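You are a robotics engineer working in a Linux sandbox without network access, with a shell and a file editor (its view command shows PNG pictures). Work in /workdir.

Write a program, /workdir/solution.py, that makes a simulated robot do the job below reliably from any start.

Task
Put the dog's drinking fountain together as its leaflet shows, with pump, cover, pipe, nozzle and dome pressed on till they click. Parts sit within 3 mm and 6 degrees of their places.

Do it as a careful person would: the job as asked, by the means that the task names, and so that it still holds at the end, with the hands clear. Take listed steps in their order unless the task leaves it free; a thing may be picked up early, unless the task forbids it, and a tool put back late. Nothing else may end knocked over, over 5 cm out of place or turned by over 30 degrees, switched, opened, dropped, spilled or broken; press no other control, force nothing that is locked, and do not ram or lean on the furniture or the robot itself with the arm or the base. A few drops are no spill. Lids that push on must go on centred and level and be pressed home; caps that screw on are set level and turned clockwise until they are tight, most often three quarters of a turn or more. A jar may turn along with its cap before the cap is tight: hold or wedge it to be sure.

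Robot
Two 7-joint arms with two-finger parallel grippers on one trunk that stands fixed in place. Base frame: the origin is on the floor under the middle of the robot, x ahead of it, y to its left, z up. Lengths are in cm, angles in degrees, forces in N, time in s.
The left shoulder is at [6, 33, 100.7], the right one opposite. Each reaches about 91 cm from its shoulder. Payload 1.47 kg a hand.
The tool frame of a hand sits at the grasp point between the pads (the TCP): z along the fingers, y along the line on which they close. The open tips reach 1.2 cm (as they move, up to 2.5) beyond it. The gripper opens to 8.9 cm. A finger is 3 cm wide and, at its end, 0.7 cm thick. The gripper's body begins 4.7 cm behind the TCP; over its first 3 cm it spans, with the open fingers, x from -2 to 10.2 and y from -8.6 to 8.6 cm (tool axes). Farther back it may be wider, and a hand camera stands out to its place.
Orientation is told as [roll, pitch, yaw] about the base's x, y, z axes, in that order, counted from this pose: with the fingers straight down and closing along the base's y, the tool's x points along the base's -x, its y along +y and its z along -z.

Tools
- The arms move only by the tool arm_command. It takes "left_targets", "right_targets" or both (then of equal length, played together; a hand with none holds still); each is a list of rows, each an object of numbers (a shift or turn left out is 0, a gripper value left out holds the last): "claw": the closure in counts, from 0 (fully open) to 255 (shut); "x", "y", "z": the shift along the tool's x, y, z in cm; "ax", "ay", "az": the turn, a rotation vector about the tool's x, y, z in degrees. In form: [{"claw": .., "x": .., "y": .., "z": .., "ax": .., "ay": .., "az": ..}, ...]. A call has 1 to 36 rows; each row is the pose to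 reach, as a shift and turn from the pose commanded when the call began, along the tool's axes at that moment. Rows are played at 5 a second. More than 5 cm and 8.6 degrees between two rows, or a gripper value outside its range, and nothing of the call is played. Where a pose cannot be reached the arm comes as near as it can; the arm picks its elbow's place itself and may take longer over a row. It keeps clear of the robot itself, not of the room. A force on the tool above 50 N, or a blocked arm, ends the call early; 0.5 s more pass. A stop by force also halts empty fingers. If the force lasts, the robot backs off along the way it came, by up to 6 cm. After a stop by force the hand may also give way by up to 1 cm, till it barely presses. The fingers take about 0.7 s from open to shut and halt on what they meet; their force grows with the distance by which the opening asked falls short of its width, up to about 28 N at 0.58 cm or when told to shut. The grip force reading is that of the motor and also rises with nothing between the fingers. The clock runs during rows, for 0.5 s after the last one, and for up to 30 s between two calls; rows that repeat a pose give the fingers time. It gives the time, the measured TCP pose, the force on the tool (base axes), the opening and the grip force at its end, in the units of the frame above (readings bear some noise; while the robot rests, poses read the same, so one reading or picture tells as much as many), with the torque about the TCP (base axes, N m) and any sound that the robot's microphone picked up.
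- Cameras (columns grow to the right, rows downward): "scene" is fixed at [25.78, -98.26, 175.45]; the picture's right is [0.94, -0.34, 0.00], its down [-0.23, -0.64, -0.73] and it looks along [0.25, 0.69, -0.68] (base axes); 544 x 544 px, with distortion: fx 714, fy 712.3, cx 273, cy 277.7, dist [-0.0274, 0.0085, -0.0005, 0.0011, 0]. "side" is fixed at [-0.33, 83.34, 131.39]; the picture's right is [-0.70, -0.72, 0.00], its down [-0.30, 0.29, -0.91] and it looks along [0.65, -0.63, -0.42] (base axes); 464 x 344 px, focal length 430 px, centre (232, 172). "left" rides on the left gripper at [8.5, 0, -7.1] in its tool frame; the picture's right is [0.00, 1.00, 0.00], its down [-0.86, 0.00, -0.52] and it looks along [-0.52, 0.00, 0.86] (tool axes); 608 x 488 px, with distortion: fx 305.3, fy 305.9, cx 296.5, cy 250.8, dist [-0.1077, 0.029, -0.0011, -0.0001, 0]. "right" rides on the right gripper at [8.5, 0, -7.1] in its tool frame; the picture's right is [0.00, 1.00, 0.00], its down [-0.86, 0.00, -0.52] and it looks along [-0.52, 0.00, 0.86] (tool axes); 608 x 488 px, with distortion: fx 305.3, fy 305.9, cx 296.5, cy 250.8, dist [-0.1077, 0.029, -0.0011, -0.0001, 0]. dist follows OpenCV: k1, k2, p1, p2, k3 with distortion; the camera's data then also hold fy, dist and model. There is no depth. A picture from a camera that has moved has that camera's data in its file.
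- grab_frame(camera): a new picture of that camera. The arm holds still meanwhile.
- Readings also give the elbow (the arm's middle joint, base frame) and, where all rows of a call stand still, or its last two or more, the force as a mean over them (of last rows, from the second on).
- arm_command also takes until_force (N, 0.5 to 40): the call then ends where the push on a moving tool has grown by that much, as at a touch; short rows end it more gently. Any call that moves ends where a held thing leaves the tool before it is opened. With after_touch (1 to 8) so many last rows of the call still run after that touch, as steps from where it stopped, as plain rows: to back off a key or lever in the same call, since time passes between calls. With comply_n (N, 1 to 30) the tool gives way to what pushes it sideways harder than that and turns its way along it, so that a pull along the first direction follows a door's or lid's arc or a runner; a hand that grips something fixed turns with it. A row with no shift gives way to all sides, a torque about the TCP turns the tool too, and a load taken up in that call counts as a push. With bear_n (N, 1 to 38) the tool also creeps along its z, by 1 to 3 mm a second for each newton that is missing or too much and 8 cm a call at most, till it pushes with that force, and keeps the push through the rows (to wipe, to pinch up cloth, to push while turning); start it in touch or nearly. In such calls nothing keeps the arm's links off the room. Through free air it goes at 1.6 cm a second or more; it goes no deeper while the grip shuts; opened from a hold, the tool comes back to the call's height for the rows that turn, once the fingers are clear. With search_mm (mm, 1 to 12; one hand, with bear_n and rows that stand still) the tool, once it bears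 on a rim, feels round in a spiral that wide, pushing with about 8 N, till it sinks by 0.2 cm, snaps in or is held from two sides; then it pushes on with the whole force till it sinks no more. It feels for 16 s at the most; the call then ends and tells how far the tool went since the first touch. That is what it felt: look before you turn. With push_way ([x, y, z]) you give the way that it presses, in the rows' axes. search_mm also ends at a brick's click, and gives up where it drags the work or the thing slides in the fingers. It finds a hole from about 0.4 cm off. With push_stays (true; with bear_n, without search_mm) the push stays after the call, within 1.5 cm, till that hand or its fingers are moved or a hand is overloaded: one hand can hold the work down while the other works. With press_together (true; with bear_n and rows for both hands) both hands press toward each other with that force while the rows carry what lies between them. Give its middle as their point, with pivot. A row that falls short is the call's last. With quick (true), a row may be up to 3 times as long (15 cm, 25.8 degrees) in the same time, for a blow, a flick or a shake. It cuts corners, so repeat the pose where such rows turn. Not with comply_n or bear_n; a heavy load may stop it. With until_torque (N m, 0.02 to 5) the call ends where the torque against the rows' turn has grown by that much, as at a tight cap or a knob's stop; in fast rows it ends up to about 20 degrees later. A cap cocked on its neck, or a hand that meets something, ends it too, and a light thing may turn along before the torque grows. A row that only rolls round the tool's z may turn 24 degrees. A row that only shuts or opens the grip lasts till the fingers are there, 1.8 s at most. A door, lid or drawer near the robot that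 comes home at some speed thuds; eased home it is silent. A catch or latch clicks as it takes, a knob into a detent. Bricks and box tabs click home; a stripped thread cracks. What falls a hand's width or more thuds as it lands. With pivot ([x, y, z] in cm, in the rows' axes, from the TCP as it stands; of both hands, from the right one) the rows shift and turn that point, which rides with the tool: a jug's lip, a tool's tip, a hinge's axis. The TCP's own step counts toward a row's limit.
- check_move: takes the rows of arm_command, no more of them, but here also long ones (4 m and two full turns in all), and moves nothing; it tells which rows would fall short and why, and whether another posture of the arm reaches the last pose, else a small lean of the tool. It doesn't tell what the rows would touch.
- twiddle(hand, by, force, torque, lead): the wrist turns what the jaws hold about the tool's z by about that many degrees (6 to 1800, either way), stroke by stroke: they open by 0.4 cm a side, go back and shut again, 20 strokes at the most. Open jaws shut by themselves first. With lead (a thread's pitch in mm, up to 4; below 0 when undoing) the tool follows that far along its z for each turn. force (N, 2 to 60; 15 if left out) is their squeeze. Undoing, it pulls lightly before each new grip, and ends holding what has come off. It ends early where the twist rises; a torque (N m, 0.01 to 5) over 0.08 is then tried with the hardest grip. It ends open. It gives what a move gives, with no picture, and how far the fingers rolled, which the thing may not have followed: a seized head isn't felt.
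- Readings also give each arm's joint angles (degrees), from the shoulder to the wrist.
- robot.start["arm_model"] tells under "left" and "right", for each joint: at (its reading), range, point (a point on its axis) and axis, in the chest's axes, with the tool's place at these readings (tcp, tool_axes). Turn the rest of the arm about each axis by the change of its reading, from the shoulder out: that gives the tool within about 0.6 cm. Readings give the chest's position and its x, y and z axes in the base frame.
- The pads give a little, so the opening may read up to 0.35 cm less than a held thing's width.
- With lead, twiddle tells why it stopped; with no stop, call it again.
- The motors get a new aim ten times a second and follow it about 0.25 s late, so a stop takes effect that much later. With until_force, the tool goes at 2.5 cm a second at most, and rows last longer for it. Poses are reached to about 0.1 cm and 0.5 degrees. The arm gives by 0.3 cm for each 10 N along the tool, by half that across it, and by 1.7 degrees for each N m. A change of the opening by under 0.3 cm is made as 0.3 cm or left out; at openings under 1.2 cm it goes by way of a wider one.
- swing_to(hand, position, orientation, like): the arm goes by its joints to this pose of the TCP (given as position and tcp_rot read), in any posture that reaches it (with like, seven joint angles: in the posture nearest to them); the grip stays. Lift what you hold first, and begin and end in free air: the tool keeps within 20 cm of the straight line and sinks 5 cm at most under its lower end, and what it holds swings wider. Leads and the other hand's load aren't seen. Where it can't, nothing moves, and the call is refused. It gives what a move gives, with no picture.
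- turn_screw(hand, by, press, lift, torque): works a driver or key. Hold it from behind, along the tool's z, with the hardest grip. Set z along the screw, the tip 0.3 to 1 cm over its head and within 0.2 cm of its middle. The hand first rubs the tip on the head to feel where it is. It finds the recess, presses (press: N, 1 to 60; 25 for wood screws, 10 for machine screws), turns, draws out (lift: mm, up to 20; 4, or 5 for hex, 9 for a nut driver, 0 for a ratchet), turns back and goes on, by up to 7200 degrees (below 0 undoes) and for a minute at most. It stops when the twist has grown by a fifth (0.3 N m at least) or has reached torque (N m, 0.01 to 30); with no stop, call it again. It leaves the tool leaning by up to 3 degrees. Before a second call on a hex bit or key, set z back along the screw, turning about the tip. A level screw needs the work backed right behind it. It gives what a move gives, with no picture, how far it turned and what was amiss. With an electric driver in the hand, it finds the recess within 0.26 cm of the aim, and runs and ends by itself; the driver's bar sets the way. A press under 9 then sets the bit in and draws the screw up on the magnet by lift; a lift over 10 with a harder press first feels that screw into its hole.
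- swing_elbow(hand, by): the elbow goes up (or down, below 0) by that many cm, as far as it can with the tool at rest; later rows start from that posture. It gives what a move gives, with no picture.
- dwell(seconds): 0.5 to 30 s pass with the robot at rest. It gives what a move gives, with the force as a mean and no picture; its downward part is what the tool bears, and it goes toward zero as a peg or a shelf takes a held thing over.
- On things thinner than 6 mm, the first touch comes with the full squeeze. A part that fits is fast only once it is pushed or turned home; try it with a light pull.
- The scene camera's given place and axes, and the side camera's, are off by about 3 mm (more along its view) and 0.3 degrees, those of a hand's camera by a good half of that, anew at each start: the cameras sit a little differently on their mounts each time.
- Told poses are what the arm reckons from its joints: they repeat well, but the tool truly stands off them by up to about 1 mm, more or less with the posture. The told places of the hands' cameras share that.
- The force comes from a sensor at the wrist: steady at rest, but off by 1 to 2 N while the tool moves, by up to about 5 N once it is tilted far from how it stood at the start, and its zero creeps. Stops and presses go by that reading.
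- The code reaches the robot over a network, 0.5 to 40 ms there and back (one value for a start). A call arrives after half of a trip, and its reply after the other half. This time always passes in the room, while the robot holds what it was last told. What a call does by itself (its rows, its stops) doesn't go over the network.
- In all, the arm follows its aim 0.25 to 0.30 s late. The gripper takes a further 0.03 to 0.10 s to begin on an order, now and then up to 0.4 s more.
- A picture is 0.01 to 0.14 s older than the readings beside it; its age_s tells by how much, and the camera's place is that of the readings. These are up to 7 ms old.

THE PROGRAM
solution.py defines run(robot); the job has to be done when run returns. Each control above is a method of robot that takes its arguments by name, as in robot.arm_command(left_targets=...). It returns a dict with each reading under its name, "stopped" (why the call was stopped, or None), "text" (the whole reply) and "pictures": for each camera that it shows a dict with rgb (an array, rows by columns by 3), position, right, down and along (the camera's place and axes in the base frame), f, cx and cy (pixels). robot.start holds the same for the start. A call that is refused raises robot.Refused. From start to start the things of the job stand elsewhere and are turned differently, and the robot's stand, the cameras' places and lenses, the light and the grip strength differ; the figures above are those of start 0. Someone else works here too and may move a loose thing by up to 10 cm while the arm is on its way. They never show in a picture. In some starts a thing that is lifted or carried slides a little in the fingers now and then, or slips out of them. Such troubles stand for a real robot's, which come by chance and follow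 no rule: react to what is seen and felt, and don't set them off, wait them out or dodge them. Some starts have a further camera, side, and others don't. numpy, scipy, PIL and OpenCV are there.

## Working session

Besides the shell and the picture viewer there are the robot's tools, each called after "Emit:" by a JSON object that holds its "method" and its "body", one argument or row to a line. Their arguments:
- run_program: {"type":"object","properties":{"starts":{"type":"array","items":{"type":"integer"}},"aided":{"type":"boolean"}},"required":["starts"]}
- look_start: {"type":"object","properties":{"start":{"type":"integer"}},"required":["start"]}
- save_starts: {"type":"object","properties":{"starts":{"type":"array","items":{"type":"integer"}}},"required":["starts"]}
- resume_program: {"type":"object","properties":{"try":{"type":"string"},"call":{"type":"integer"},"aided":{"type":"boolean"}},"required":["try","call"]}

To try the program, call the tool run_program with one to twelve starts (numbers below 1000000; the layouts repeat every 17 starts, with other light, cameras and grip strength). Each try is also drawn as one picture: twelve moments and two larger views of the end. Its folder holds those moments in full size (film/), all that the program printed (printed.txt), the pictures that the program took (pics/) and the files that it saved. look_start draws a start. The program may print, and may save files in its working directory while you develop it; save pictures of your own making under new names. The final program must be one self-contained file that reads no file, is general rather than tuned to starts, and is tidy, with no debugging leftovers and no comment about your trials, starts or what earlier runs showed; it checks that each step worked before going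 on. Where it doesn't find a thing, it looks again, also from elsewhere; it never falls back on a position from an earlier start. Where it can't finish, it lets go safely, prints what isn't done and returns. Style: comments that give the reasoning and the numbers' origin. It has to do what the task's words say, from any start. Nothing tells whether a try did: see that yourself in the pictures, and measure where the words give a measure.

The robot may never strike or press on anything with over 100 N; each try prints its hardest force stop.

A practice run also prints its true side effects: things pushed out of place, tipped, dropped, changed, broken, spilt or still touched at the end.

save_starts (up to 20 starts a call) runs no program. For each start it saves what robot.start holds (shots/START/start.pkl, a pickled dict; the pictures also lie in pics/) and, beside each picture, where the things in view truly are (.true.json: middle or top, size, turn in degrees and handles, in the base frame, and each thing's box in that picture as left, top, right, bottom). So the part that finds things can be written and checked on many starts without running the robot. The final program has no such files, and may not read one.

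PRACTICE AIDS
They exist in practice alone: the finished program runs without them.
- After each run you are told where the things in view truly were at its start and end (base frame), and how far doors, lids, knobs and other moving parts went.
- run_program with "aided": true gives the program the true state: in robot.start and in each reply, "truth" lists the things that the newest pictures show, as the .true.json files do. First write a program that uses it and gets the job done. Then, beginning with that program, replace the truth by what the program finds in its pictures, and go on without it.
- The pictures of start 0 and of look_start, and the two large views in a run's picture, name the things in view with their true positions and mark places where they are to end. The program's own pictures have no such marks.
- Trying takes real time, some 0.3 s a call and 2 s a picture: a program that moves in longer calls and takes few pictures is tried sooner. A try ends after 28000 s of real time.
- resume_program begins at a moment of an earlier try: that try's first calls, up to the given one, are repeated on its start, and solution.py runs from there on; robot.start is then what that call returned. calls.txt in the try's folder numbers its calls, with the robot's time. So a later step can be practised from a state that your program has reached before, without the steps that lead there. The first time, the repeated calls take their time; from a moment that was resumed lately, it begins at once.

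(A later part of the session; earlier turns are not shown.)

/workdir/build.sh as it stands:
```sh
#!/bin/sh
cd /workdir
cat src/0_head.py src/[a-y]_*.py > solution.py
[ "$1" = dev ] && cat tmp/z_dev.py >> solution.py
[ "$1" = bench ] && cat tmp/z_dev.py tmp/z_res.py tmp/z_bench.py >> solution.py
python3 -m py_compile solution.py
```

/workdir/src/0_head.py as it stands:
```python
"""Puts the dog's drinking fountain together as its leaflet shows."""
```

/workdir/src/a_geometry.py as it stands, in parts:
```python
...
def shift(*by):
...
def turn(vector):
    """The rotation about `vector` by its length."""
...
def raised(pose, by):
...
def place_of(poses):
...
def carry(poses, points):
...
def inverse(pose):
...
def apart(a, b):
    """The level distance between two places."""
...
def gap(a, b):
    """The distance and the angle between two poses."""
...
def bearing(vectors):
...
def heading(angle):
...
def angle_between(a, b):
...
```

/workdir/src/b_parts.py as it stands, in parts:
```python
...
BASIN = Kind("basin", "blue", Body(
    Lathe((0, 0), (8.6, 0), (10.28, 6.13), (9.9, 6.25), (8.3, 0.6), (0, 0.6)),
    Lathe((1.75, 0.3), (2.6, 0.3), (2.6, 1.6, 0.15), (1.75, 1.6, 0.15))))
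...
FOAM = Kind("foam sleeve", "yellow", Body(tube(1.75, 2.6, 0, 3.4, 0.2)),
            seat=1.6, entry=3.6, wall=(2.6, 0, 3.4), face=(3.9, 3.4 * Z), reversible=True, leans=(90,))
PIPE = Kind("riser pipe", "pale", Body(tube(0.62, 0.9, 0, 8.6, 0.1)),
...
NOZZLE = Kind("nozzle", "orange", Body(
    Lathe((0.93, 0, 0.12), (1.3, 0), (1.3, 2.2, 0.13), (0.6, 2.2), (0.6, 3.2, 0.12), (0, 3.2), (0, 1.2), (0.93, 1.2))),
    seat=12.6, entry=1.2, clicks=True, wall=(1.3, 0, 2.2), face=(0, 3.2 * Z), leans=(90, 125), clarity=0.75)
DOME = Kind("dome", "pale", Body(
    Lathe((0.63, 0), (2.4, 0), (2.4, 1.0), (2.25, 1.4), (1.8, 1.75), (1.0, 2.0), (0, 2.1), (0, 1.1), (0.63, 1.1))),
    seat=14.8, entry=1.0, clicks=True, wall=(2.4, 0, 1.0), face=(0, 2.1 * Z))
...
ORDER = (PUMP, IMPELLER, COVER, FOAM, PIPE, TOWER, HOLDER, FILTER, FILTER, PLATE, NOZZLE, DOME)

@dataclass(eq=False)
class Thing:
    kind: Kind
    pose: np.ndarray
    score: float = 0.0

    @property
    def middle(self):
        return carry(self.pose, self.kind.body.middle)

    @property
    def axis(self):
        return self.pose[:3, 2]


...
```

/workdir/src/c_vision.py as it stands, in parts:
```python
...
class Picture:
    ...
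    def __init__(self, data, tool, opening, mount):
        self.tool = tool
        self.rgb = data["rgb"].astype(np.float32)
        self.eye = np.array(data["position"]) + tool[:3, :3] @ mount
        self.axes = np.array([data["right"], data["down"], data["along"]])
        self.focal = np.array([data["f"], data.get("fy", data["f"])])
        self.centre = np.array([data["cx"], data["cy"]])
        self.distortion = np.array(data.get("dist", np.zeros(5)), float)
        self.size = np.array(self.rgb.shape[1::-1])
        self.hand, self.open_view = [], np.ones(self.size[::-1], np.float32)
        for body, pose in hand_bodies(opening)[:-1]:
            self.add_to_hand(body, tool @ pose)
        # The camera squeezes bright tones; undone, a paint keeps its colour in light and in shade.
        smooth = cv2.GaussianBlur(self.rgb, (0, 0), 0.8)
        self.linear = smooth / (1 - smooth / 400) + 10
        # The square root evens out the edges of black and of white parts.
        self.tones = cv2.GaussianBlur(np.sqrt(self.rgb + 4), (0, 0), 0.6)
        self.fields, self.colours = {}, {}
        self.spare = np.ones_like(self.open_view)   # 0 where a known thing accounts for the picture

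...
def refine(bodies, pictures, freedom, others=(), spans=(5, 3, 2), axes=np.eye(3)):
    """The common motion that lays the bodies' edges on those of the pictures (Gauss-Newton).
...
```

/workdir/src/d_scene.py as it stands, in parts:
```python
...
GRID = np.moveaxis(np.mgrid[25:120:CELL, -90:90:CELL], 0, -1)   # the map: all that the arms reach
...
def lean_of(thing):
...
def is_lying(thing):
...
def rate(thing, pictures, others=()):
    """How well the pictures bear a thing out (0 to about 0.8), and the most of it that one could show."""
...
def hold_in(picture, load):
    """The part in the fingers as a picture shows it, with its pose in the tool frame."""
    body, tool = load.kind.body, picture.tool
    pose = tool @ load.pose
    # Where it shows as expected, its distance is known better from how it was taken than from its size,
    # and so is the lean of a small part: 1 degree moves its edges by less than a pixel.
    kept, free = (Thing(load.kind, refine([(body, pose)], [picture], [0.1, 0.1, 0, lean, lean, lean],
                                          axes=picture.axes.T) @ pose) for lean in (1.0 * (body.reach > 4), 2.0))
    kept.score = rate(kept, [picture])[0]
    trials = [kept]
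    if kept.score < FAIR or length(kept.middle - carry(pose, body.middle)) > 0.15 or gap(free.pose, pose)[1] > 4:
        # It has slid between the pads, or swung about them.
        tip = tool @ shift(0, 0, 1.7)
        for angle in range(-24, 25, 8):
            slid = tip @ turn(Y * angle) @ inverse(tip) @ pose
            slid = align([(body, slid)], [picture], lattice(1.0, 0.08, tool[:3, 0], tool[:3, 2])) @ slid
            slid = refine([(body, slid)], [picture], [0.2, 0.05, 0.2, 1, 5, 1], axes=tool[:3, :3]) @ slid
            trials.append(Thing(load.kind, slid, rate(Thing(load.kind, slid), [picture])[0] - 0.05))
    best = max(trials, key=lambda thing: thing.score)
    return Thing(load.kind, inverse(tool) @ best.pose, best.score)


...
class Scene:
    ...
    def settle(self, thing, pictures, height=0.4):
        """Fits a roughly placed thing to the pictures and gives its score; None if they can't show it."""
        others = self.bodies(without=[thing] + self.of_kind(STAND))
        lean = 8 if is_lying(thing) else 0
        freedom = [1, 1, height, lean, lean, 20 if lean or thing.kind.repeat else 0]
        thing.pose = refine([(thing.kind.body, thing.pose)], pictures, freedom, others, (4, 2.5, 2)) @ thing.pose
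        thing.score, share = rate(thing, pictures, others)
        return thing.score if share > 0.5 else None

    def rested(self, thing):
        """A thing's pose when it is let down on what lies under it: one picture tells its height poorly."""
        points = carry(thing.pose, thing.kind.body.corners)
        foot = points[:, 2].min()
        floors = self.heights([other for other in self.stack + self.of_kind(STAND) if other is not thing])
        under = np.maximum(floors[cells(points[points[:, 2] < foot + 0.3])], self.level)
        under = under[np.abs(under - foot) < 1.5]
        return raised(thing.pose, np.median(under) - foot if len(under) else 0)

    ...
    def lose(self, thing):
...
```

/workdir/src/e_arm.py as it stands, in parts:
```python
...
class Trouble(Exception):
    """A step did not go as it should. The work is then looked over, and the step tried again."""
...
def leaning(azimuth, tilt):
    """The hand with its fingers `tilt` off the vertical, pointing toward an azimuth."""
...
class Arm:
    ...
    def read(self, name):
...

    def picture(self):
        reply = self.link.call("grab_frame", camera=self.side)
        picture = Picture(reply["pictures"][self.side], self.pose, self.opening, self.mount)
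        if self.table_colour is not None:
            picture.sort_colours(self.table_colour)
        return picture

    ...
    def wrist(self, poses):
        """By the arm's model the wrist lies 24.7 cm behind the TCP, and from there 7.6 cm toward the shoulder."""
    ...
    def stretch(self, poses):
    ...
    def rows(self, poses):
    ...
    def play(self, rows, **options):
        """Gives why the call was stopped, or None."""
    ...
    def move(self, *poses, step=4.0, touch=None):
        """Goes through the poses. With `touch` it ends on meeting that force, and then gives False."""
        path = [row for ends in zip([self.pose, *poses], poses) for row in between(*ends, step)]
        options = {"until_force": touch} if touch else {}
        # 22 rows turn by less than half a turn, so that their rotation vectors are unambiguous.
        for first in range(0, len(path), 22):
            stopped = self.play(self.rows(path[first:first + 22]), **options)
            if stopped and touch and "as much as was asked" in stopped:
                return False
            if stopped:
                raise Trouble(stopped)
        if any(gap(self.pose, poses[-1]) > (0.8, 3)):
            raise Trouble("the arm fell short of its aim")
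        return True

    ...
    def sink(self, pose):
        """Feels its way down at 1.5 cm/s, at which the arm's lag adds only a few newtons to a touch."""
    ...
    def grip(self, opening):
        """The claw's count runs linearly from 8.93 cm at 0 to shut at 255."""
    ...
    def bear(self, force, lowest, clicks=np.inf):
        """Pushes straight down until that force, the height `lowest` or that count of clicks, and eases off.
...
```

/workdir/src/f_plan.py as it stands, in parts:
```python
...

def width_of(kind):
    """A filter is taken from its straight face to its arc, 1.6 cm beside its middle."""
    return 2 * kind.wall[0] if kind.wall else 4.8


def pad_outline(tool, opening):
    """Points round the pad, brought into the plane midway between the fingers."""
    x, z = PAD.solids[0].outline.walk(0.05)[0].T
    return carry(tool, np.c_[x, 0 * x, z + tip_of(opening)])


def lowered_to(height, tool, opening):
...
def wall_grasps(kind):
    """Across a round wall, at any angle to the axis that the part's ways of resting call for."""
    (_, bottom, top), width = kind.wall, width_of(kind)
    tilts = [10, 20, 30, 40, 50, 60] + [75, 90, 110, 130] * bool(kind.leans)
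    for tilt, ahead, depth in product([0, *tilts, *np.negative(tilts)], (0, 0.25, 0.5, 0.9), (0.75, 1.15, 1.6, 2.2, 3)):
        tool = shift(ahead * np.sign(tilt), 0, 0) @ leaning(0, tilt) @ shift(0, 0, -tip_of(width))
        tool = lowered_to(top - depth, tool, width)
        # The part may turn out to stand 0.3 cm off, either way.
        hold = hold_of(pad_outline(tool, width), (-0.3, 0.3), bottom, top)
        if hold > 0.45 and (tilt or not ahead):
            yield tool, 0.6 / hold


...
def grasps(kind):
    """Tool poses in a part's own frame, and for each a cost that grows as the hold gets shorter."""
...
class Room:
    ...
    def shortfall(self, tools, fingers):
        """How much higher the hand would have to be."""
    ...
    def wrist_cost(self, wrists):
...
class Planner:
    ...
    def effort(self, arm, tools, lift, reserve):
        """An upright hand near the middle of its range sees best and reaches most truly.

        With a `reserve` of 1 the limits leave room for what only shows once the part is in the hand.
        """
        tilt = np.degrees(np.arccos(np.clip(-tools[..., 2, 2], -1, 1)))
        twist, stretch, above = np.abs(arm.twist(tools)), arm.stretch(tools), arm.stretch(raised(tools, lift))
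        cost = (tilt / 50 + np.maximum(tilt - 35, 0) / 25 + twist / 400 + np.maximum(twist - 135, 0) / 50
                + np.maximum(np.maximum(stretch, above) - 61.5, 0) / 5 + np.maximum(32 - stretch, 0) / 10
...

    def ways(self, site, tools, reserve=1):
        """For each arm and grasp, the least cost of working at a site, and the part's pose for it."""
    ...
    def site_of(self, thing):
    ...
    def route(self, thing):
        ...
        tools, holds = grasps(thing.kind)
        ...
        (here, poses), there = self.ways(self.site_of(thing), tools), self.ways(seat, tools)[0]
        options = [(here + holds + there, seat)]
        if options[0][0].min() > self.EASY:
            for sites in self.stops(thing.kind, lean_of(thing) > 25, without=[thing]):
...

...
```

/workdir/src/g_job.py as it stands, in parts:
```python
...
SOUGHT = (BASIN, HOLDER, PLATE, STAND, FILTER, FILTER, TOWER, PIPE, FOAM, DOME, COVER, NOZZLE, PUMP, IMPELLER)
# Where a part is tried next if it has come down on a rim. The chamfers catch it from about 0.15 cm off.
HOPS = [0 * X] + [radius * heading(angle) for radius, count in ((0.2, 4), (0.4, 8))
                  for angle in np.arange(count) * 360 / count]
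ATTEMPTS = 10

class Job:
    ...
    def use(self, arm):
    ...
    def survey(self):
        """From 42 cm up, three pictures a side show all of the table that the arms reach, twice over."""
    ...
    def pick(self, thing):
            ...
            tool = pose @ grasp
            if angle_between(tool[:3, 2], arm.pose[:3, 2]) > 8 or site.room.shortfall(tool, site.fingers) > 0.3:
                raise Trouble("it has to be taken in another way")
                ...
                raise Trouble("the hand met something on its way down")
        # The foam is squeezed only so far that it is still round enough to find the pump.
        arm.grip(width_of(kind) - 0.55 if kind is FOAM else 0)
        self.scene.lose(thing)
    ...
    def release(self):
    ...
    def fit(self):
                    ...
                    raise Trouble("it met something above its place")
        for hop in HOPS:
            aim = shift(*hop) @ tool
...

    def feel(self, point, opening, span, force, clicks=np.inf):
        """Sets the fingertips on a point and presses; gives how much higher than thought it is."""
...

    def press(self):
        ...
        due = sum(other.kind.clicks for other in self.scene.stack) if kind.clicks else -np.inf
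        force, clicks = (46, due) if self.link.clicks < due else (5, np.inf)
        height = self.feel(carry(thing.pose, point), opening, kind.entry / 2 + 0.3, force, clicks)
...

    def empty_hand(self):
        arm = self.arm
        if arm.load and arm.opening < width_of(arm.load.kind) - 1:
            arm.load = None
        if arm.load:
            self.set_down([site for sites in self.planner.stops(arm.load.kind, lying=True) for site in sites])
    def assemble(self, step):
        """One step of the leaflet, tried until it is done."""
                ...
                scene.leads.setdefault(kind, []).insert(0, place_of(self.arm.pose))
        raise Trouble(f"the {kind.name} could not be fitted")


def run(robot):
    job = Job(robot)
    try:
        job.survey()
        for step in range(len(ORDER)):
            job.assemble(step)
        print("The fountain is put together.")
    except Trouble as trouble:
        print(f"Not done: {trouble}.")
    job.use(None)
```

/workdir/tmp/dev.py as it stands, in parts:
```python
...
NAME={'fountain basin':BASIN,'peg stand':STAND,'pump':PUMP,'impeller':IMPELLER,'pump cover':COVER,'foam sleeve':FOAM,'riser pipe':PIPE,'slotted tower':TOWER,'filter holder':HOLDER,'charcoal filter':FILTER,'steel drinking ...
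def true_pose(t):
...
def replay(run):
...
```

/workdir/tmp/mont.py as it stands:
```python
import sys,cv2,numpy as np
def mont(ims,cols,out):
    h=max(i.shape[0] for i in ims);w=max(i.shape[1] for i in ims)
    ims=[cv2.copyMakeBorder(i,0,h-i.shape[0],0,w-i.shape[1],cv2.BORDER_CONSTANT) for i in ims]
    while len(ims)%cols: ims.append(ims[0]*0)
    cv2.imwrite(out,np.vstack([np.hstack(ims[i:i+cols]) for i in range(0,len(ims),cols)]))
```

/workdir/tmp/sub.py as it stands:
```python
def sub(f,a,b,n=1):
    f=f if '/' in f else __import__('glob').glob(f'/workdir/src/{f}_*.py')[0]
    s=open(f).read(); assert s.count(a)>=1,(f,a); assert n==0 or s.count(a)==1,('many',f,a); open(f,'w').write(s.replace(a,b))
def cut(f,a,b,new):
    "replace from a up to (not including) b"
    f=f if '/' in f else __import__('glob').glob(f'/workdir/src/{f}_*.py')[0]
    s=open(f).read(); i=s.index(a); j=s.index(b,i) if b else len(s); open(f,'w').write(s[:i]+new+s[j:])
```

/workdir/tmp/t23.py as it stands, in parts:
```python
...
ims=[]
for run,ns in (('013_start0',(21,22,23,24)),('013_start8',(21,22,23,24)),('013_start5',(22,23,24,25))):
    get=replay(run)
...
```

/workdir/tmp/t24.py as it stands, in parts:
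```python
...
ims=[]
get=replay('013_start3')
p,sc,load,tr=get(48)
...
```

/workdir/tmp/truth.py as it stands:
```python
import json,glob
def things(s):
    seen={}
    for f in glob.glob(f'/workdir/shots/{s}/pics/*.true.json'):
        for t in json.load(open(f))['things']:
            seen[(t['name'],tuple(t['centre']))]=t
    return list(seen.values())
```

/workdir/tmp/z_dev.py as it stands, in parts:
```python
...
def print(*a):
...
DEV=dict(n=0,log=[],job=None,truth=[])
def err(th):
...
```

```bash
cd /workdir; grep -v "^ pic" runs/016_start3/log.txt | cut -c1-150 
```

```text
ROUTE foam sleeve right [ 54.59 -37.38  76.76] tilt0 az0 -> seat
  confirm foam sleeve True 0.66 [ 54.51 -37.38  75.85] lean0 e[ 0.11 -0.08  0.15] a0.0
   lower free=True off[ 0.03 -0.06  0.01] q[ 30.  21. -36. 123.  19.  41. -19.]
  confirm foam sleeve True 0.63 [ 54.52 -37.3   75.85] lean0 e[0.12 0.   0.15] a0.0
   lower free=True off[-0.03  0.02  0.05] q[ 28.  26. -34. 124.  25.  36. -23.]
  !! t249 right heard=None stopped=stopped in row 1 (right hand): the held thing left the tool; the commanded pose is now the measured one [ 54.5  -37
   grip 4.7 -> 4.72 2.7N F[ 0.  -0.5  0.5]
  stack True 0.65 [66.29  1.5  77.28] e[ 0.19 -0.    0.18] a0.0 top e[ 0.19 -0.    0.15] a0.0
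   lower free=True off[-0.05  0.02 -0.07] q[ 40.  57. -21.  55.  19.  70.  -8.]
TEST (0, 0, 0) 3.6 [{'centre': [66.3, 1.5, 81.8], 'tilt': 0, 'yaw': -40.0}]
    off[0.03 0.02 4.49] w4.68 g1.5 F[-0.1 -0.5  0.3]
    off[-0.01 -0.01  3.64] w4.68 g1.7 F[-0.3 -0.6  0. ]
    off[-0.01 -0.01  3.64] w5.36 g0.1 F[-0.5 -0.6 -0.2]
  opened [{'centre': [66.1, 1.5, 77.3], 'tilt': 0, 'yaw': -42.0}]
   grip 4.9 -> 5.04 3.5N F[0.8 0.1 1. ]
   regrip off[0.04 0.02 0.14] w5.04 g3.5 F[0.8 0.1 1. ]
   up off[ 0.   -0.03  4.27] w5.04 g3.9 F[-0.1 -0.6 -0.2]
TEST (0.25, 0, 0) 3.6 [{'centre': [66.3, 1.5, 81.6], 'tilt': 2, 'yaw': -43.0}]
    off[0.17 0.06 4.4 ] w5.04 g3.6 F[-0.4 -0.8 -0.4]
    off[0.27 0.18 3.58] w5.04 g4.2 F[-0.4 -0.7 -0.1]
    off[0.27 0.17 3.58] w5.28 g0.0 F[-0.5 -0.7  0. ]
  opened [{'centre': [66.0, 1.5, 77.3], 'tilt': 0, 'yaw': -50.0}]
   grip 4.9 -> 5.08 3.7N F[ 0.5 -0.6  1.2]
   regrip off[ 0.   -0.02  0.08] w5.08 g3.7 F[ 0.5 -0.6  1.2]
   up off[-0.05  0.08  4.31] w5.04 g3.6 F[-0.3 -0.6 -0.2]
TEST (0, 0.25, 0) 3.6 [{'centre': [66.2, 1.2, 81.6], 'tilt': 1, 'yaw': -48.0}]
    off[ 0.11 -0.24  4.41] w5.04 g3.5 F[-0.2 -0.5 -0.2]
    off[ 0.07 -0.2   3.62] w5.04 g4.2 F[-0.4 -0.3  0.8]
    off[ 0.07 -0.23  3.59] w5.32 g0.1 F[-0.3 -0.6 -0.1]
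  opened [{'centre': [66.2, 1.5, 77.3], 'tilt': 0, 'yaw': -37.0}]
   grip 4.9 -> 5.08 8.3N F[-0.3 -0.5 -0.1]
   regrip off[-0.06 -0.05  0.  ] w5.08 g8.3 F[-0.3 -0.5 -0.1]
   up off[0.04 0.02 4.35] w5.08 g7.5 F[-0.4 -0.6 -0.3]
TEST (-0.3, 0, 0) 3.6 [{'centre': [65.9, 1.3, 81.7], 'tilt': 0, 'yaw': -40.0}]
    off[-0.29 -0.17  4.4 ] w5.08 g7.5 F[-0.3 -0.6  0. ]
    off[-0.27 -0.12  3.66] w5.08 g8.3 F[-0.3 -0.5 -0.2]
    off[-0.26 -0.13  3.65] w5.32 g0.1 F[-0.4 -0.6  0. ]
  opened [{'centre': [66.1, 1.5, 77.3], 'tilt': 0, 'yaw': -49.0}]
   grip 4.9 -> 5.08 5.7N F[-0.3 -0.6  0.2]
   regrip off[ 0.01 -0.04  0.01] w5.08 g5.7 F[-0.3 -0.6  0.2]
   up off[-0.03  0.01  4.42] w5.04 g6.3 F[-0.3 -0.5 -0.3]
TEST (0, -0.3, 0) 3.6 [{'centre': [66.0, 1.7, 81.7], 'tilt': 0, 'yaw': -49.0}]
    off[-0.12  0.3   4.4 ] w5.04 g5.9 F[-0.4 -0.3 -0.1]
    off[-0.18  0.19  3.54] w5.04 g5.6 F[-0.3 -0.5 -0.2]
    off[-0.17  0.19  3.56] w5.32 g0.1 F[-0.3 -0.4 -0.1]
  opened [{'centre': [66.1, 1.5, 77.3], 'tilt': 0, 'yaw': -42.0}]
   grip 4.9 -> 5.04 5.5N F[-0.4 -0.8  2.3]
   regrip off[0.   0.03 0.14] w5.04 g5.5 F[-0.4 -0.8  2.3]
   up off[ 0.   -0.04  4.3 ] w5.04 g5.5 F[-0.4 -0.4  0.1]
TEST (0.2, 0.2, 0) 4.0 [{'centre': [66.3, 1.3, 81.5], 'tilt': 1, 'yaw': -42.0}]
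    off[ 0.26 -0.06  4.37] w5.04 g5.8 F[-0.4 -0.3 -0.4]
    off[ 0.31 -0.07  3.98] w5.04 g5.9 F[-0.3 -0.4 -0.1]
    off[ 0.31 -0.07  3.99] w5.32 g0.0 F[-0.3 -0.5 -0.2]
  opened [{'centre': [66.2, 1.4, 77.3], 'tilt': 0, 'yaw': -32.0}]
   grip 4.9 -> 5.16 8.0N F[-0.2 -0.4 -0.1]
   regrip off[ 0.    0.   -0.05] w5.16 g8.0 F[-0.2 -0.4 -0.1]
   up off[-0.01  0.    4.48] w5.16 g8.1 F[-0.3 -0.4 -0.2]
{'check_move': 4.1, 'arm_command': 310.3, 'grab_frame': 23.4} real 341 cpu 5 mounts [array([-0.08, -0.17,  0.11]), array([ 0.11,  0.09, -0.11])] level
```

```bash
cd /workdir; cat > tmp/t26.py <<'E'
from dev import *
for run,ns in (('013_start0',(22,23)),('013_start8',(22,)),('013_start5',(23,)),('013_start3',(22,))):
    get=replay(run)
    for n in ns:
        p,sc,load,tr=get(n); w=get.L[n-1]['w']
        res=[]
        for sy in (1,.94,.91,.88,.85,.82):
            for sx in (1,1.03,1.06,1.1):
                S=np.diag([sx,sy,1,1]); a=inverse(p.tool)
                up=np.eye(4); up[:3,:3]=(a[:3,:3]@np.array([p.tool[:3,1]*0+np.cross(p.tool[:3,1],Z),p.tool[:3,1],Z]).T); up[:3,3]=carry(load.pose,FOAM.body.middle)
                pose=p.tool@up@S@inverse(up)@load.pose
                pose=refine([(FOAM.body,pose)],[p],[.1,.1,0,0,0,0],axes=p.axes.T)@pose
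                res.append((rate(Thing(FOAM,pose),[p])[0],sx,sy,carry(pose,FOAM.body.middle)-[t for t in tr if t['name']=='foam sleeve'][0]['centre']))
        print(run,n,w,round(w/5.2,2),[(round(r[0],2),)+r[1:] for r in sorted(res,key=lambda r:-r[0])[:2]+res[:1]])
E
python3 tmp/t26.py; cat tmp/t12.py
```

```text
013_start0 22 4.47 0.86 [(np.float64(0.69), 1, 0.88, array([0.02, 0.  , 0.16])), (np.float64(0.63), 1, 0.85, array([0.01, 0.04, 0.16])), (np.float64(0.39), 1, 1, array([-0.04,  0.13,  0.16]))]
013_start0 23 4.47 0.86 [(np.float64(0.7), 1, 0.88, array([ 0.01, -0.06,  0.05])), (np.float64(0.62), 1, 0.85, array([ 0.  , -0.02,  0.05])), (np.float64(0.41), 1, 1, array([-0.08,  0.09,  0.05]))]
013_start8 22 4.56 0.88 [(np.float64(0.66), 1, 0.88, array([-0.03,  0.11,  0.09])), (np.float64(0.61), 1.03, 0.88, array([-0.05,  0.1 ,  0.1 ])), (np.float64(0.29), 1, 1, array([-0.04,  0.09,  0.1 ]))]
013_start5 23 4.71 0.91 [(np.float64(0.59), 1, 0.94, array([ 0.06, -0.02,  0.04])), (np.float64(0.57), 1.03, 0.94, array([ 0.02, -0.04,  0.05])), (np.float64(0.39), 1, 1, array([ 0.08, -0.05,  0.03]))]
013_start3 22 4.68 0.9 [(np.float64(0.64), 1, 0.91, array([ 0.01, -0.03,  0.07])), (np.float64(0.62), 1.03, 0.91, array([ 0.  , -0.04,  0.08])), (np.float64(0.4), 1, 1, array([ 0.09, -0.14,  0.07]))]
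from dev import *
import time
def dbg(pl,th):
    tools,holds=grasps(th.kind); a=pl.ways(pl.site_of(th),tools)[0]; b=pl.ways(pl.seat(th.kind),tools)[0]
    for n,c in (('pick',a),('seat',b)):
        print(' ',th.kind.name,n,[sorted({int(round(angle_between(t[:3,2],-Z))*np.sign(t[2,0])) for t in tools[np.isfinite(r)]}) for r in c])
    print('  stops',[s[0].poses[0][:2,3] for s in pl.stops(th.kind,False,[th])])
for s in map(int,sys.argv[1:]):
    T=[t for t in things(s) if t['name'] in NAME]
    D=pickle.load(open(f'shots/{s}/start.pkl','rb'))
    arms=[Arm(None,h,D) for h in ('left','right')]; sc=Scene(74.)
    for t in T:
        th=Thing(NAME[t['name']],true_pose(t))
        if abs(th.pose[2,3]-74)<.2 and t['tilt']<3: th.pose[2,3]=74
        if th.kind is FILTER: th.pose=shift(*t['centre'][:2],74)@turn(Z*t['yaw'])@shift(0,-2.85,0)
        (sc.stack if th.kind is BASIN else sc.loose).append(th)
    b=sc.stack[0]
    sc.bare[(GRID[...,0]>42)&(GRID[...,0]<110)&(abs(GRID[...,1])<72)]=True
    xl=max([b.middle[0]+12.3]+[t.middle[0]+t.kind.body.radius+2 for t in sc.loose if abs(t.middle[1]-b.middle[1])<27])
    sc.bare[(GRID[...,0]>xl)&(abs(GRID[...,1]-b.middle[1])<22)]=False
    pl=Planner(arms,sc); o=''; t0=time.time()
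    def d(a,T): return f"{a.side[0]}{angle_between(T[:3,2],-Z):.0f}/{a.twist(T):.0f}"
    for k in ORDER:
        o+=' | '+k.name.split()[-1][:4]
        for n in range(4):
            th=sc.of_kind(k)[0]
            try:
                a,pp,g,site=pl.route(th); tool=pp@g
                if not k.repeat or is_lying(th): th.pose=pp
                held=inverse(tool)@th.pose
                # as planned pose may be turned
                site,pose=pl.placing(a,held,[site])
            except Trouble as e: o+=' FAIL '+str(e); dbg(pl,th); sc.loose.remove(th); pose=pl.seat(k).poses[0]; sc.stack.append(Thing(k,pose)); break
            o+=f" {d(a,tool)}>{d(a,pose@inverse(held))}"; sc.loose.remove(th)
            if site.is_seat:
                sc.stack.append(Thing(k,pose))
                try: a2,T2=pl.pressing(carry(pose,k.face[1]),k.face[0],a); o+=' p'+d(a2,T2).split('/')[0]
                except Trouble: o+=' NOPRESS'
                break
            sc.loose.append(Thing(k,pose)); o+=f"@{pose[0,3]:.0f},{pose[1,3]:.0f}"
    print(s,round(time.time()-t0),o,flush=True)
```

```bash
cd /workdir; cat > tmp/ed.py <<'E'
from sub import *
sub('c','        self.tool = tool\n','        self.tool, self.opening = tool, opening\n')
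sub('d','''    body, tool = load.kind.body, picture.tool
''','''    body, tool = load.kind.body, picture.tool
    if load.kind is FOAM:
        tool = tool @ np.diag([1, min(1, (picture.opening + 0.1) / width_of(FOAM)), 1, 1])     # squeezed oval
''')
cut('f','def width_of','def pad_outline','')
sub('b','''@dataclass(eq=False)
class Thing:''','''def width_of(kind):
    """What the fingers close on. A filter is taken from its straight face to its arc, 1.6 cm beside its middle."""
    return 2 * kind.wall[0] if kind.wall else 4.8


@dataclass(eq=False)
class Thing:''')
sub('b','seat=1.6, entry=3.6, wall','seat=1.6, entry=3.6, drop=3.6, wall')
sub('d','''        points = carry(thing.pose, thing.kind.body.corners)
        foot = points[:, 2].min()
''','''        pose = thing.pose
        for lean in thing.kind.leans:
            if abs(lean - lean_of(thing)) < 6.5:
                level = turn(np.cross(Z, heading(bearing(thing.axis))) * (lean - lean_of(thing)))
                pose = shift(*thing.middle) @ level @ shift(*-thing.middle) @ thing.pose
        points = carry(pose, thing.kind.body.corners)
        foot = points[:, 2].min()
''')
sub('d','return raised(thing.pose, np.median(under)','return raised(pose, np.median(under)')
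sub('d','one picture tells its height poorly."""','a picture tells its height and lean poorly."""')
sub('d','''        lean = 8 if is_lying(thing) else 0
        freedom = [1, 1, height, lean, lean, 20 if lean or thing.kind.repeat else 0]
''','''        lean = 8 if is_lying(thing) and height else 0
        freedom = [1, 1, height, lean, lean, 20 if is_lying(thing) or thing.kind.repeat else 0]
''')
# holding
sub('e','''    def picture(self):''','''    @property
    def holds(self):
        """Fingers that have lost a hard part close further; those that have lost the foam feel no spring."""
        return self.load and self.opening > width_of(self.load.kind) - 1 and self.read("grip_force") > 0.7

    def picture(self):''')
cut('e','        # 22 rows turn','        if any(gap(','''        while path:
            # 22 rows turn by less than half a turn, so that their rotation vectors are unambiguous.
            stopped = self.play(self.rows(path[:22]), **options)
            if not stopped:
                del path[:22]
            elif "left the tool" in stopped and self.holds:
                # A soft part can lose touch with a pad for a moment.
                del path[:1 + np.argmin([gap(self.pose, row).sum() for row in path[:22]])]
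            elif touch and "as much as was asked" in stopped:
                return False
            else:
                raise Trouble(stopped)
''')
sub('g','''        if arm.load and arm.opening < width_of(arm.load.kind) - 1:
            arm.load = None
''','''        if not arm.holds:
            arm.load = None
''')
sub('g','''        # The foam is squeezed only so far that it is still round enough to find the pump.
        arm.grip(width_of(kind) - 0.55 if''','''        # The foam is squeezed by no more than it takes to carry it (2 N).
        arm.grip(width_of(kind) - 0.5 if''')
cut('g','# Where a part is tried next','ATTEMPTS','''# What is tried in turn if a part sticks: shifts, and a lean about the pads' axis, which the camera sees worst.
# The chamfers catch a part from about 0.15 cm off, and a snug one wedges at a lean of 2 degrees.
HOPS = [(0 * X, lean) for lean in (0, 3, -3)] + [
    (radius * heading(angle), 0) for radius, count in ((0.22, 4), (0.42, 8)) for angle in np.arange(count) * 360 / count]
''')
cut('g','        for hop in HOPS:','    def feel(','''        if kind is FOAM:
            # While it is squeezed it is too oval to pass. Let go on the pump, it springs round and slides down.
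            arm.sink(raised(tool, kind.entry))
            arm.grip(width_of(kind) + 0.15)
        elif not any(self.insert(shift(*hop) @ pose @ turn(arm.load.pose[1, :3] * lean), stop) for hop, lean in HOPS):
            raise Trouble("it does not go in")
        scene.stack.append(Thing(kind, pose))
        self.release()

    def insert(self, pose, stop):
        """Feels the part in the hand down to `stop` above a pose. False if it sticks at the start of its guide."""
        arm, entry = self.arm, self.arm.load.kind.entry
        tool = pose @ inverse(arm.load.pose)
        arm.move(raised(tool, entry + 0.5))
        if not arm.sink(raised(tool, stop - 0.1)):
            arm.bear(6, tool[2, 3] + stop)
        if not arm.holds:
            raise Trouble("it has left the fingers")
        if arm.pose[2, 3] - tool[2, 3] < max(stop + 0.25, entry - 0.5, 0.7 * entry):
            return True
        arm.move(raised(arm.pose, 0.4))
        return False

''')
cut('g','def run(robot)','','''def run(robot):
    job = Job(robot)
    try:
        job.survey()
        for step in range(len(ORDER)):
            job.assemble(step)
        print("The fountain is put together.")
    except Trouble as trouble:
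        print(f"Not done: {trouble}.")
    job.leave()
''')
sub('g','''        raise Trouble(f"the {kind.name} could not be fitted")
''','''        raise Trouble(f"the {kind.name} could not be fitted")

    def leave(self):
        """Sets down what is still in the hand, and takes the hands away from the work."""
        for _ in range(3):
            try:
                self.empty_hand()
                return self.use(None)
            except Trouble as trouble:
                print(f"In leaving: {trouble}.")
''')
sub('/workdir/tmp/t12.py','Arm(None,h,D)',"Arm(type('L',(),dict(readings=D)),h)")
E
(cd tmp; python3 ed.py); ./build.sh dev; python3 tmp/t12.py 13; python3 - <<'E'
import sys; sys.path.insert(0,'/workdir/tmp')
from truth import things
for t in things(13): print(t['name'],t['centre'],t['yaw'],t['tilt'])
E
ls runs | grep start13
```

```text
  dome pick [[], []]
  dome seat [[-60, -50, -40, -30, -20, -10, 10, 20, 30, 40, 50, 60], [-60, -50, -40, -30, -20, -10, 10, 20, 30, 40, 50, 60]]
  stops [array([50.,  0.]), array([50.75, -9.  ]), array([ 50.75, -18.  ]), array([ 59.75, -18.5 ]), array([ 50.75, -27.  ]), array([53.75,  8.25])]
13 14  | pump r0/25>r0/-3 pr8 | impe r0/7>r0/-18 pr8 | cove r0/5>r0/-3 pr8 | slee r0/-2>r0/-3 pr8 | pipe l10/-1>l10/-8 pl16 | towe r10/3>r10/-3 pr8 | hold l10/13>l10/-8 pl8 | filt r0/-21>r0/-32 pr8 | filt r0/30>r0/144 pr16 | plat r10/-4>r10/-3 pr8 | nozz r40/52>r50/-4 pr16 | dome FAIL there is no way to bring it to its place
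fountain basin [68.5, -1.3, 77.1] -81.0 0
impeller [47.3, 16.3, 76.1] 27.0 0
foam sleeve [61.8, -31.6, 75.7] -166.0 0
slotted tower [50.7, 2.9, 78.0] 27.0 0
filter holder [66.4, 36.3, 75.5] 45.0 0
charcoal filter [59.4, -19.6, 74.9] 174.0 0
charcoal filter [56.9, -47.0, 74.9] -164.0 0
steel drinking plate [79.3, -33.2, 75.2] 11.0 0
pump [52.2, -6.1, 75.6] -50.0 0
pump cover [46.9, -30.7, 75.6] -172.0 0
riser pipe [50.0, 24.6, 79.1] -87.0 0
nozzle [47.6, -13.0, 75.3] 95.0 90
splash dome [85.7, -5.8, 75.0] -33.0 0
peg stand [50.0, 24.6, 75.9] -87.0 0
010_start13
```

```bash
cd /workdir; cat > tmp/t27.py <<'E'
from dev import *
for s in range(17):
    T={t['name']:t for t in things(s)}
    b=np.array(T['fountain basin']['centre'])
    print(s,b[:2],[(n[:12],np.array(t['centre'][:2]),round(apart(t['centre'],b),1)) for n,t in T.items() if n!='fountain basin' and (t['centre'][0]>80 or apart(t['centre'],b)<15)])
E
python3 tmp/t27.py | sed 's/array//g;s/np.float64//g'
```

```text
0 [76.1 12.1] []
1 [70.6  4.2] [('steel drinki', ([ 87. , -23.3]), (32.0)), ('splash dome', ([81.4, 42.7]), (40.0))]
2 [70.6  6.5] [('slotted towe', ([84.2, 28.8]), (26.1))]
3 [66.1  1.5] [('filter holde', ([84.1, 39.8]), (42.3)), ('splash dome', ([91.3, 21.1]), (31.9))]
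4 [67.1  6.7] [('nozzle', ([80.5, 32.5]), (29.1)), ('splash dome', ([82.9, 24.2]), (23.6))]
5 [68.5  9.2] [('steel drinki', ([ 80.7, -20.2]), (31.8)), ('splash dome', ([84. , 31.5]), (27.2))]
6 [66.6  0.9] [('nozzle', ([82.5, 13.5]), (20.3))]
7 [66.9  9.6] []
8 [66.2 -1.7] []
9 [69.1 -2.2] [('steel drinki', ([ 86.6, -37.8]), (39.7))]
10 [65.  2.] [('splash dome', ([83.3, 14.2]), (22.0))]
11 [75.8 13.2] []
12 [70.9 -4.5] [('steel drinki', ([ 85.4, -34.3]), (33.1))]
13 [68.5 -1.3] [('splash dome', ([85.7, -5.8]), (17.8))]
14 [63.7  4.6] [('splash dome', ([83., 36.]), (36.9))]
15 [64.6  7.6] [('impeller', ([82.7, 20.3]), (22.1))]
16 [65. 17.] [('pump', ([81.1,  7.4]), (18.7)), ('splash dome', ([81.8, 28.9]), (20.6))]
```

View /workdir/runs/010_start13/film.png

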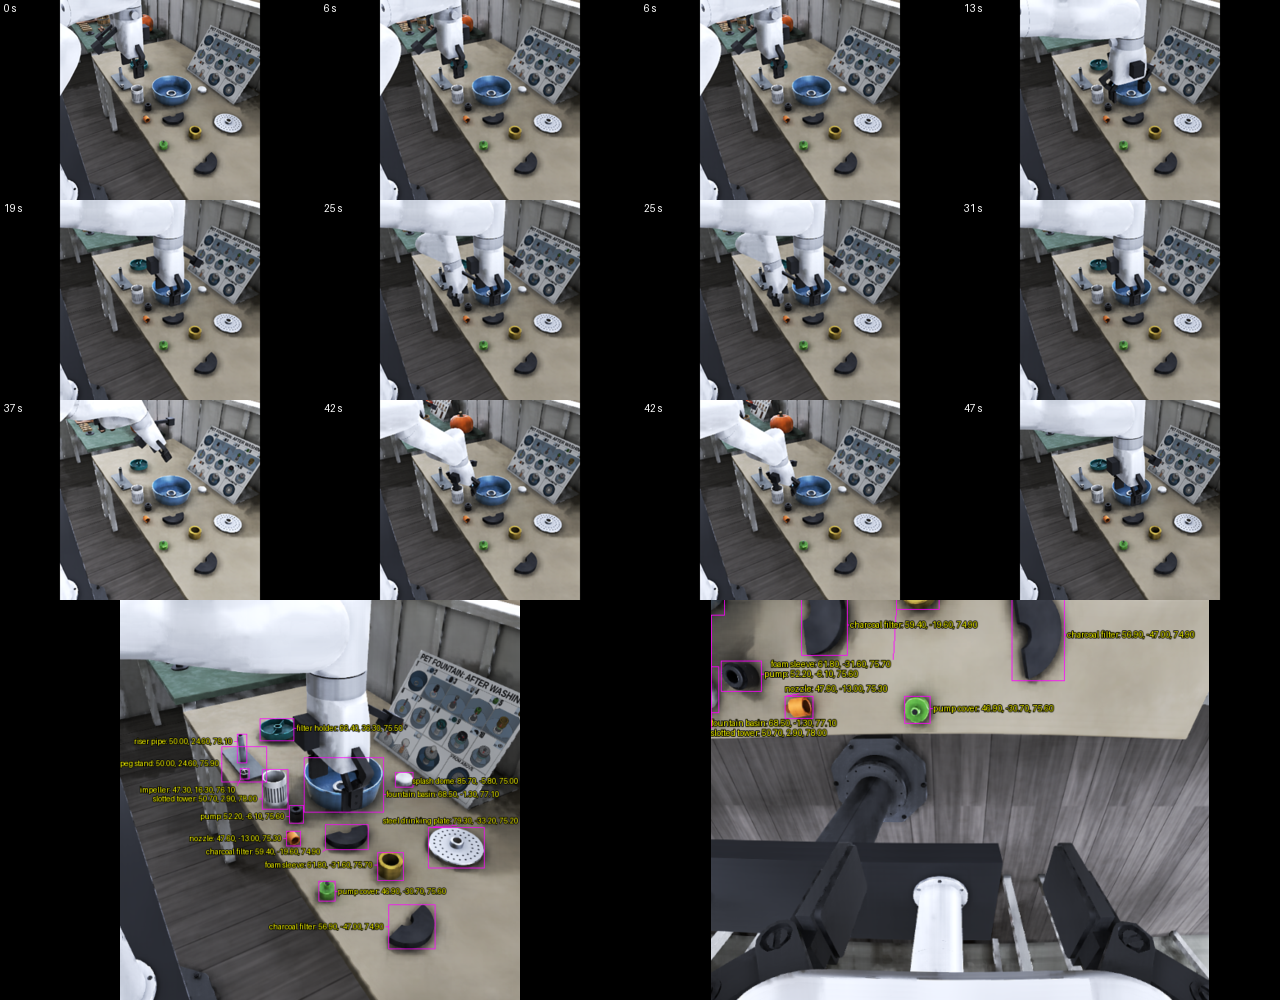

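```bash
cd /workdir; cat > tmp/t28.py <<'E'
from dev import *
s=13
T=[t for t in things(s) if t['name'] in NAME]
D=pickle.load(open(f'shots/{s}/start.pkl','rb'))
arms=[Arm(type('L',(),dict(readings=D)),h) for h in ('left','right')]; sc=Scene(74.)
b=[Thing(BASIN,true_pose(t)) for t in T if t['name']=='fountain basin'][0]; dome=[Thing(DOME,true_pose(t)) for t in T if t['name']=='splash dome'][0]
sc.stack=[b]+[Thing(k,raised(b.pose,k.seat)) for k in ORDER[:-1]]; sc.loose=[dome]
sc.bare[(GRID[...,0]>42)&(GRID[...,0]<110)&(abs(GRID[...,1])<72)]=True
sc.bare[(GRID[...,0]>90.1)&(abs(GRID[...,1]-b.middle[1])<22)]=False
pl=Planner(arms,sc); site=pl.site_of(dome); arm=arms[1]
tools,holds=grasps(DOME)
print([(round(angle_between(t[:3,2],-Z)*np.sign(t[2,0])),round(h,2)) for t,h in zip(tools,holds) if t[2,0]>0])
for tilt in (25,30,35,40,45,50):
  row=[]
  for az in (15,22,30,37,45,52,60):
    tool=lowered_to(74.25,shift(*dome.middle)@turn(Z*az)@shift(0.25,0,0)@leaning(0,tilt)@shift(0,0,-2.3),4.8)
    row.append(f"{arm.stretch(tool):.1f}/{site.room.shortfall(tool,site.fingers):+.1f}/{site.room.wrist_cost(arm.wrist(tool)):.0f}")
  print(tilt,row)
E
python3 tmp/t28.py
```

```text
[(10, np.float64(1.15)), (10, np.float64(0.65)), (10, np.float64(0.6)), (10, np.float64(0.6)), (10, np.float64(0.6)), (10, np.float64(1.06)), (10, np.float64(0.62)), (10, np.float64(0.6)), (10, np.float64(0.6)), (10, np.float64(0.6)), (10, np.float64(0.99)), (10, np.float64(0.6)), (10, np.float64(0.6)), (10, np.float64(0.6)), (10, np.float64(0.6)), (10, np.float64(0.88)), (10, np.float64(0.6)), (10, np.float64(0.6)), (10, np.float64(0.6)), (10, np.float64(0.6)), (20, np.float64(0.91)), (20, np.float64(0.6)), (20, np.float64(0.6)), (20, np.float64(0.6)), (20, np.float64(0.79)), (20, np.float64(0.6)), (20, np.float64(0.6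)), (20, np.float64(0.6)), (20, np.float64(0.71)), (20, np.float64(0.6)), (20, np.float64(0.6)), (20, np.float64(0.6)), (20, np.float64(1.0)), (20, np.float64(0.6)), (20, np.float64(0.6)), (20, np.float64(0.6)), (20, np.float64(0.6)), (30, np.float64(0.7)), (30, np.float64(0.6)), (30, np.float64(0.6)), (30, np.float64(1.09)), (30, np.float64(0.6)), (30, np.float64(0.6)), (30, np.float64(0.6)), (30, np.float64(0.86)), (30, np.float64(0.6)), (30, np.float64(0.6)), (30, np.float64(0.6)), (30, np.float64(1.14)), (30, np.float64(0.65)), (30, np.float64(0.6)), (30, np.float64(0.6)), (30, np.float64(0.6)), (40, np.float64(1.04)), (40, np.float64(0.6)), (40, np.float64(0.69)), (40, np.float64(0.75)), (40, np.float64(0.6)), (40, np.float64(0.6)), (40, np.float64(1.1)), (40, np.float64(0.6)), (40, np.float64(0.6)), (40, np.float64(0.6)), (40, np.float64(1.21)), (40, np.float64(0.67)), (40, np.float64(0.6)), (40, np.float64(0.6)), (40, np.float64(0.6)), (50, np.float64(0.67)), (50, np.float64(0.79)), (50, np.float64(0.99)), (50, np.float64(0.6)), (50, np.float64(0.61)), (50, np.float64(0.69)), (50, np.float64(0.6)), (50, np.float64(0.6)), (50, np.float64(1.15)), (50, np.float64(0.65)), (50, np.float64(0.6)), (50, np.float64(0.6)), (50, np.float64(0.6)), (60, np.float64(1.01)), (60, np.float64(0.77)), (60, np.float64(0.6)), (60, np.float64(0.64)), (60, np.float64(0.7)), (60, np.float64(0.6)), (60, np.float64(0.6)), (60, np.float64(0.98)), (60, np.float64(0.6)), (60, np.float64(0.6)), (60, np.float64(0.6)), (60, np.float64(0.6))]
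25 ['66.4/-0.0/0', '66.4/-0.0/0', '66.5/-0.0/0', '66.9/-0.0/0', '67.4/+0.6/0', '68.1/+0.6/0', '69.0/+1.3/0']
30 ['64.7/-0.0/0', '64.7/-0.0/0', '64.9/+0.1/0', '65.3/+0.9/0', '65.9/+1.0/0', '66.7/+1.0/0', '67.8/+1.0/0']
35 ['63.3/+0.7/0', '63.3/+1.0/0', '63.5/+1.3/0', '63.9/+1.3/0', '64.6/+1.3/0', '65.5/+1.3/0', '66.7/+1.1/0']
40 ['62.1/+1.5/0', '62.1/+1.5/0', '62.3/+1.6/0', '62.8/+1.6/0', '63.5/+1.6/0', '64.4/+1.6/0', '65.8/+1.4/0']
45 ['61.2/+3.1/0', '61.2/+2.4/0', '61.4/+2.1/0', '61.8/+2.0/0', '62.6/+2.0/0', '63.5/+2.0/0', '65.0/+1.7/0']
50 ['60.5/+4.4/0', '60.5/+3.7/0', '60.7/+2.6/0', '61.1/+2.5/0', '61.9/+2.3/0', '62.8/+2.3/0', '64.3/+1.4/0']
```

```bash
cd /workdir; cat > tmp/ed.py <<'E'
from sub import *
sub('f','tilts = [10, 20, 30, 40, 50, 60] +','tilts = [10, 19, 27, 33, 40, 50, 60] +')
sub('f','''        options = [(here + holds + there, seat)]
''','''        if np.isinf(here.min()):
            here, poses = self.ways(self.site_of(thing), tools, reserve=0)
        options = [(here + holds + there, seat)]
''')
cut('g','        force, clicks = (46, due)','    def empty_hand','''        for _ in range(3):
            force, clicks = (46, due) if self.link.clicks < due else (5, np.inf)
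            height = self.feel(carry(thing.pose, point), opening, kind.entry / 2 + 0.3, force, clicks)
            if abs(height) > 0.3:
                self.scene.lose(thing)
                raise Trouble(f"its top is {height:+.1f} cm off")
            if self.link.clicks >= due:
                return
        print(f"The {kind.name} is at its height and has borne the full force, but a click has not been heard.")
        self.link.clicks = due

''')
open('/workdir/tmp/z_dev.py','a').write('''
HOPS=HOPS[:7]
_insert=Job.insert
def _ins(s,pose,stop):
    DEV['hops']=DEV.get('hops',0)+1; r=_insert(s,pose,stop); print('  INSERT',r)
    if DEV['hops']==1: DEV['pose0']=pose
    if not r and DEV['hops']==7 and s.arm.load.kind in (NOZZLE,DOME):
        arm=s.arm; tool=DEV['pose0']@inverse(arm.load.pose); arm.move(raised(tool,1.7)); arm.sink(tool); arm.bear(18,tool[2,3]); r=True
        arm.picture(); print('The dev push',place_of(arm.pose)-place_of(tool),err(Thing(arm.load.kind,DEV['pose0'])))
    if r or DEV['hops']==7: DEV['hops']=0
    return r
Job.insert=_ins
''')
E
(cd tmp; python3 ed.py); ./build.sh dev; python3 tmp/t12.py 13 3 6
```

```text
  dome pick [[], []]
  dome seat [[-60, -50, -40, -33, -27, -19, -10, 10, 19, 27, 33, 40, 50, 60], [-60, -50, -40, -33, -27, -19, -10, 10, 19, 27, 33, 40, 50, 60]]
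  stops [array([50.,  0.]), array([50.75, -9.  ]), array([ 50.75, -18.  ]), array([ 59.75, -18.5 ]), array([ 50.75, -27.  ]), array([53.75,  8.25])]
13 21  | pump r0/25>r0/-3 pr8 | impe r0/7>r0/-18 pr8 | cove r0/5>r0/-3 pr8 | slee r0/-2>r0/-3 pr8 | pipe l10/-1>l10/-8 pl16 | towe r10/3>r10/-3 pr8 | hold l10/13>l10/-8 pl8 | filt r0/-21>r0/-32 pr8 | filt r0/30>r0/144 pr16 | plat r10/-4>r10/-3 pr8 | nozz r40/52>r50/-4 pr16 | dome FAIL there is no way to bring it to its place
3 15  | pump l0/5>l0/-6 pl0 | impe l0/-7>l0/-6 pl0 | cove l0/-4>l0/-6 pl0 | slee r0/-4>r0/-4 pr0 | pipe l0/-1>l0/-6 pl8 | towe l10/-7>l10/-7 pl0 | hold l19/-10>l19/-7 pl0 | filt r0/-79>r0/83 pr0 | filt r0/96>r0/-59@52,-20 l0/2>l0/-40 pl8 | plat r10/-3>r10/-4 pr8 | nozz l40/3>l50/-8 pl8 | dome l50/-5>l50/-8 pl8
6 18  | pump r0/-3>r0/-4 pr0 | impe l0/1>l0/-7 pl0 | cove r0/-6>r0/-4 pr8 | slee r0/-5>r0/-4 pr8 | pipe l0/-3>l0/-7 pl8 | towe l10/2>l10/-7 pl0 | hold l10/30>l10/-8 pl0 | filt l0/-3>l0/26 pl8 | filt r0/14>r0/-38 pr16 | plat r10/7>r10/-4 pr8 | nozz l25/51>l20/14@58,-15 r40/-36>r50/-5 pr8 | dome l0/0>l0/-7 pl8
```

```bash
cd /workdir; cat >> tmp/t28.py <<'E'
hands=site.poses[:,None]@tools; st=np.maximum(arm.stretch(hands)+.5,arm.stretch(raised(hands,5))); 
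idx=np.argwhere(st<65.3); sf=site.room.shortfall(hands[st<65.3],site.fingers)
for k in np.argsort(sf)[:8]:
    h=hands[tuple(idx[k])]; print(round(sf[k],2),st[tuple(idx[k])].round(2),arm.stretch(h).round(2),angle_between(h[:3,2],-Z).round(),bearing(h[:3,0]).round(),place_of(h)-dome.middle)
E
python3 tmp/t28.py | tail -8
```

```text
-0.05 65.09 64.59 33.0 27.0 [-0.3  -0.15  1.8 ]
0.35 65.13 64.63 33.0 27.0 [-0.3  -0.15  1.4 ]
0.42 65.05 64.55 33.0 12.0 [-0.33 -0.07  1.8 ]
0.71 64.74 64.24 33.0 27.0 [-0.66 -0.33  1.4 ]
0.73 64.71 64.21 33.0 12.0 [-0.72 -0.15  1.4 ]
0.79 64.46 63.96 33.0 12.0 [-0.96 -0.2   1.4 ]
0.8 65.19 64.69 33.0 27.0 [-0.3  -0.15  0.95]
0.82 65.1 64.6 33.0 12.0 [-0.33 -0.07  1.4 ]
```

```bash
cd /workdir; cat > tmp/ed.py <<'E'
from sub import *
sub('f','tools, reserve=0)\n        options','tools, reserve=-0.5)\n        options')
sub('f','if hold > 0.45 and (tilt','if hold > 0.3 and (tilt')
sub('f','yield tool, 0.6 / hold','yield tool, 0.6 / hold + 2 * (hold < 0.45)')
sub('g','site.room.shortfall(tool, site.fingers) > 0.3:','site.room.shortfall(tool, site.fingers) > 0.5:')
sub('f','''        With a `reserve` of 1 the limits leave room for what only shows once the part is in the hand.
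''','''        With a `reserve` of 1 the limits leave room for what only shows once the part is in the hand;
        below 0 they eat into the margins, as a last resort.
''')
E
(cd tmp; python3 ed.py); ./build.sh dev; python3 tmp/t12.py 13 | tail -1 | cut -c200-;  python3 tmp/t28.py | tail -8
```

```text
 filt r0/30>r0/144 pr16 | plat r10/-4>r10/-3 pr8 | nozz r40/52>r50/-4 pr16 | dome FAIL there is no way to bring it to its place
-0.05 65.09 64.59 33.0 27.0 [-0.3  -0.15  1.8 ]
0.35 65.13 64.63 33.0 27.0 [-0.3  -0.15  1.4 ]
0.42 65.05 64.55 33.0 12.0 [-0.33 -0.07  1.8 ]
0.71 64.74 64.24 33.0 27.0 [-0.66 -0.33  1.4 ]
0.73 64.71 64.21 33.0 12.0 [-0.72 -0.15  1.4 ]
0.79 64.46 63.96 33.0 12.0 [-0.96 -0.2   1.4 ]
0.8 65.19 64.69 33.0 27.0 [-0.3  -0.15  0.95]
0.82 64.21 63.71 33.0 12.0 [-1.21 -0.26  1.4 ]
```

```bash
cd /workdir; sed -i 's/reserve=-0.5/reserve=-0.8/' src/f_plan.py; sed -i 's/site.fingers) > 0.5:/site.fingers) > 0.65:/' src/g_job.py; sed -i 's/if hold > 0.3 and (tilt/if hold > 0.45 and (tilt/; s| + 2 \* (hold < 0.45)||' src/f_plan.py; ./build.sh dev; python3 tmp/t12.py 13 | tail -1 | cut -c200-
```

```text
 filt r0/30>r0/144 pr16 | plat r10/-4>r10/-3 pr8 | nozz r40/52>r50/-4 pr16 | dome r33/-8>r33/-3 pr16
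```

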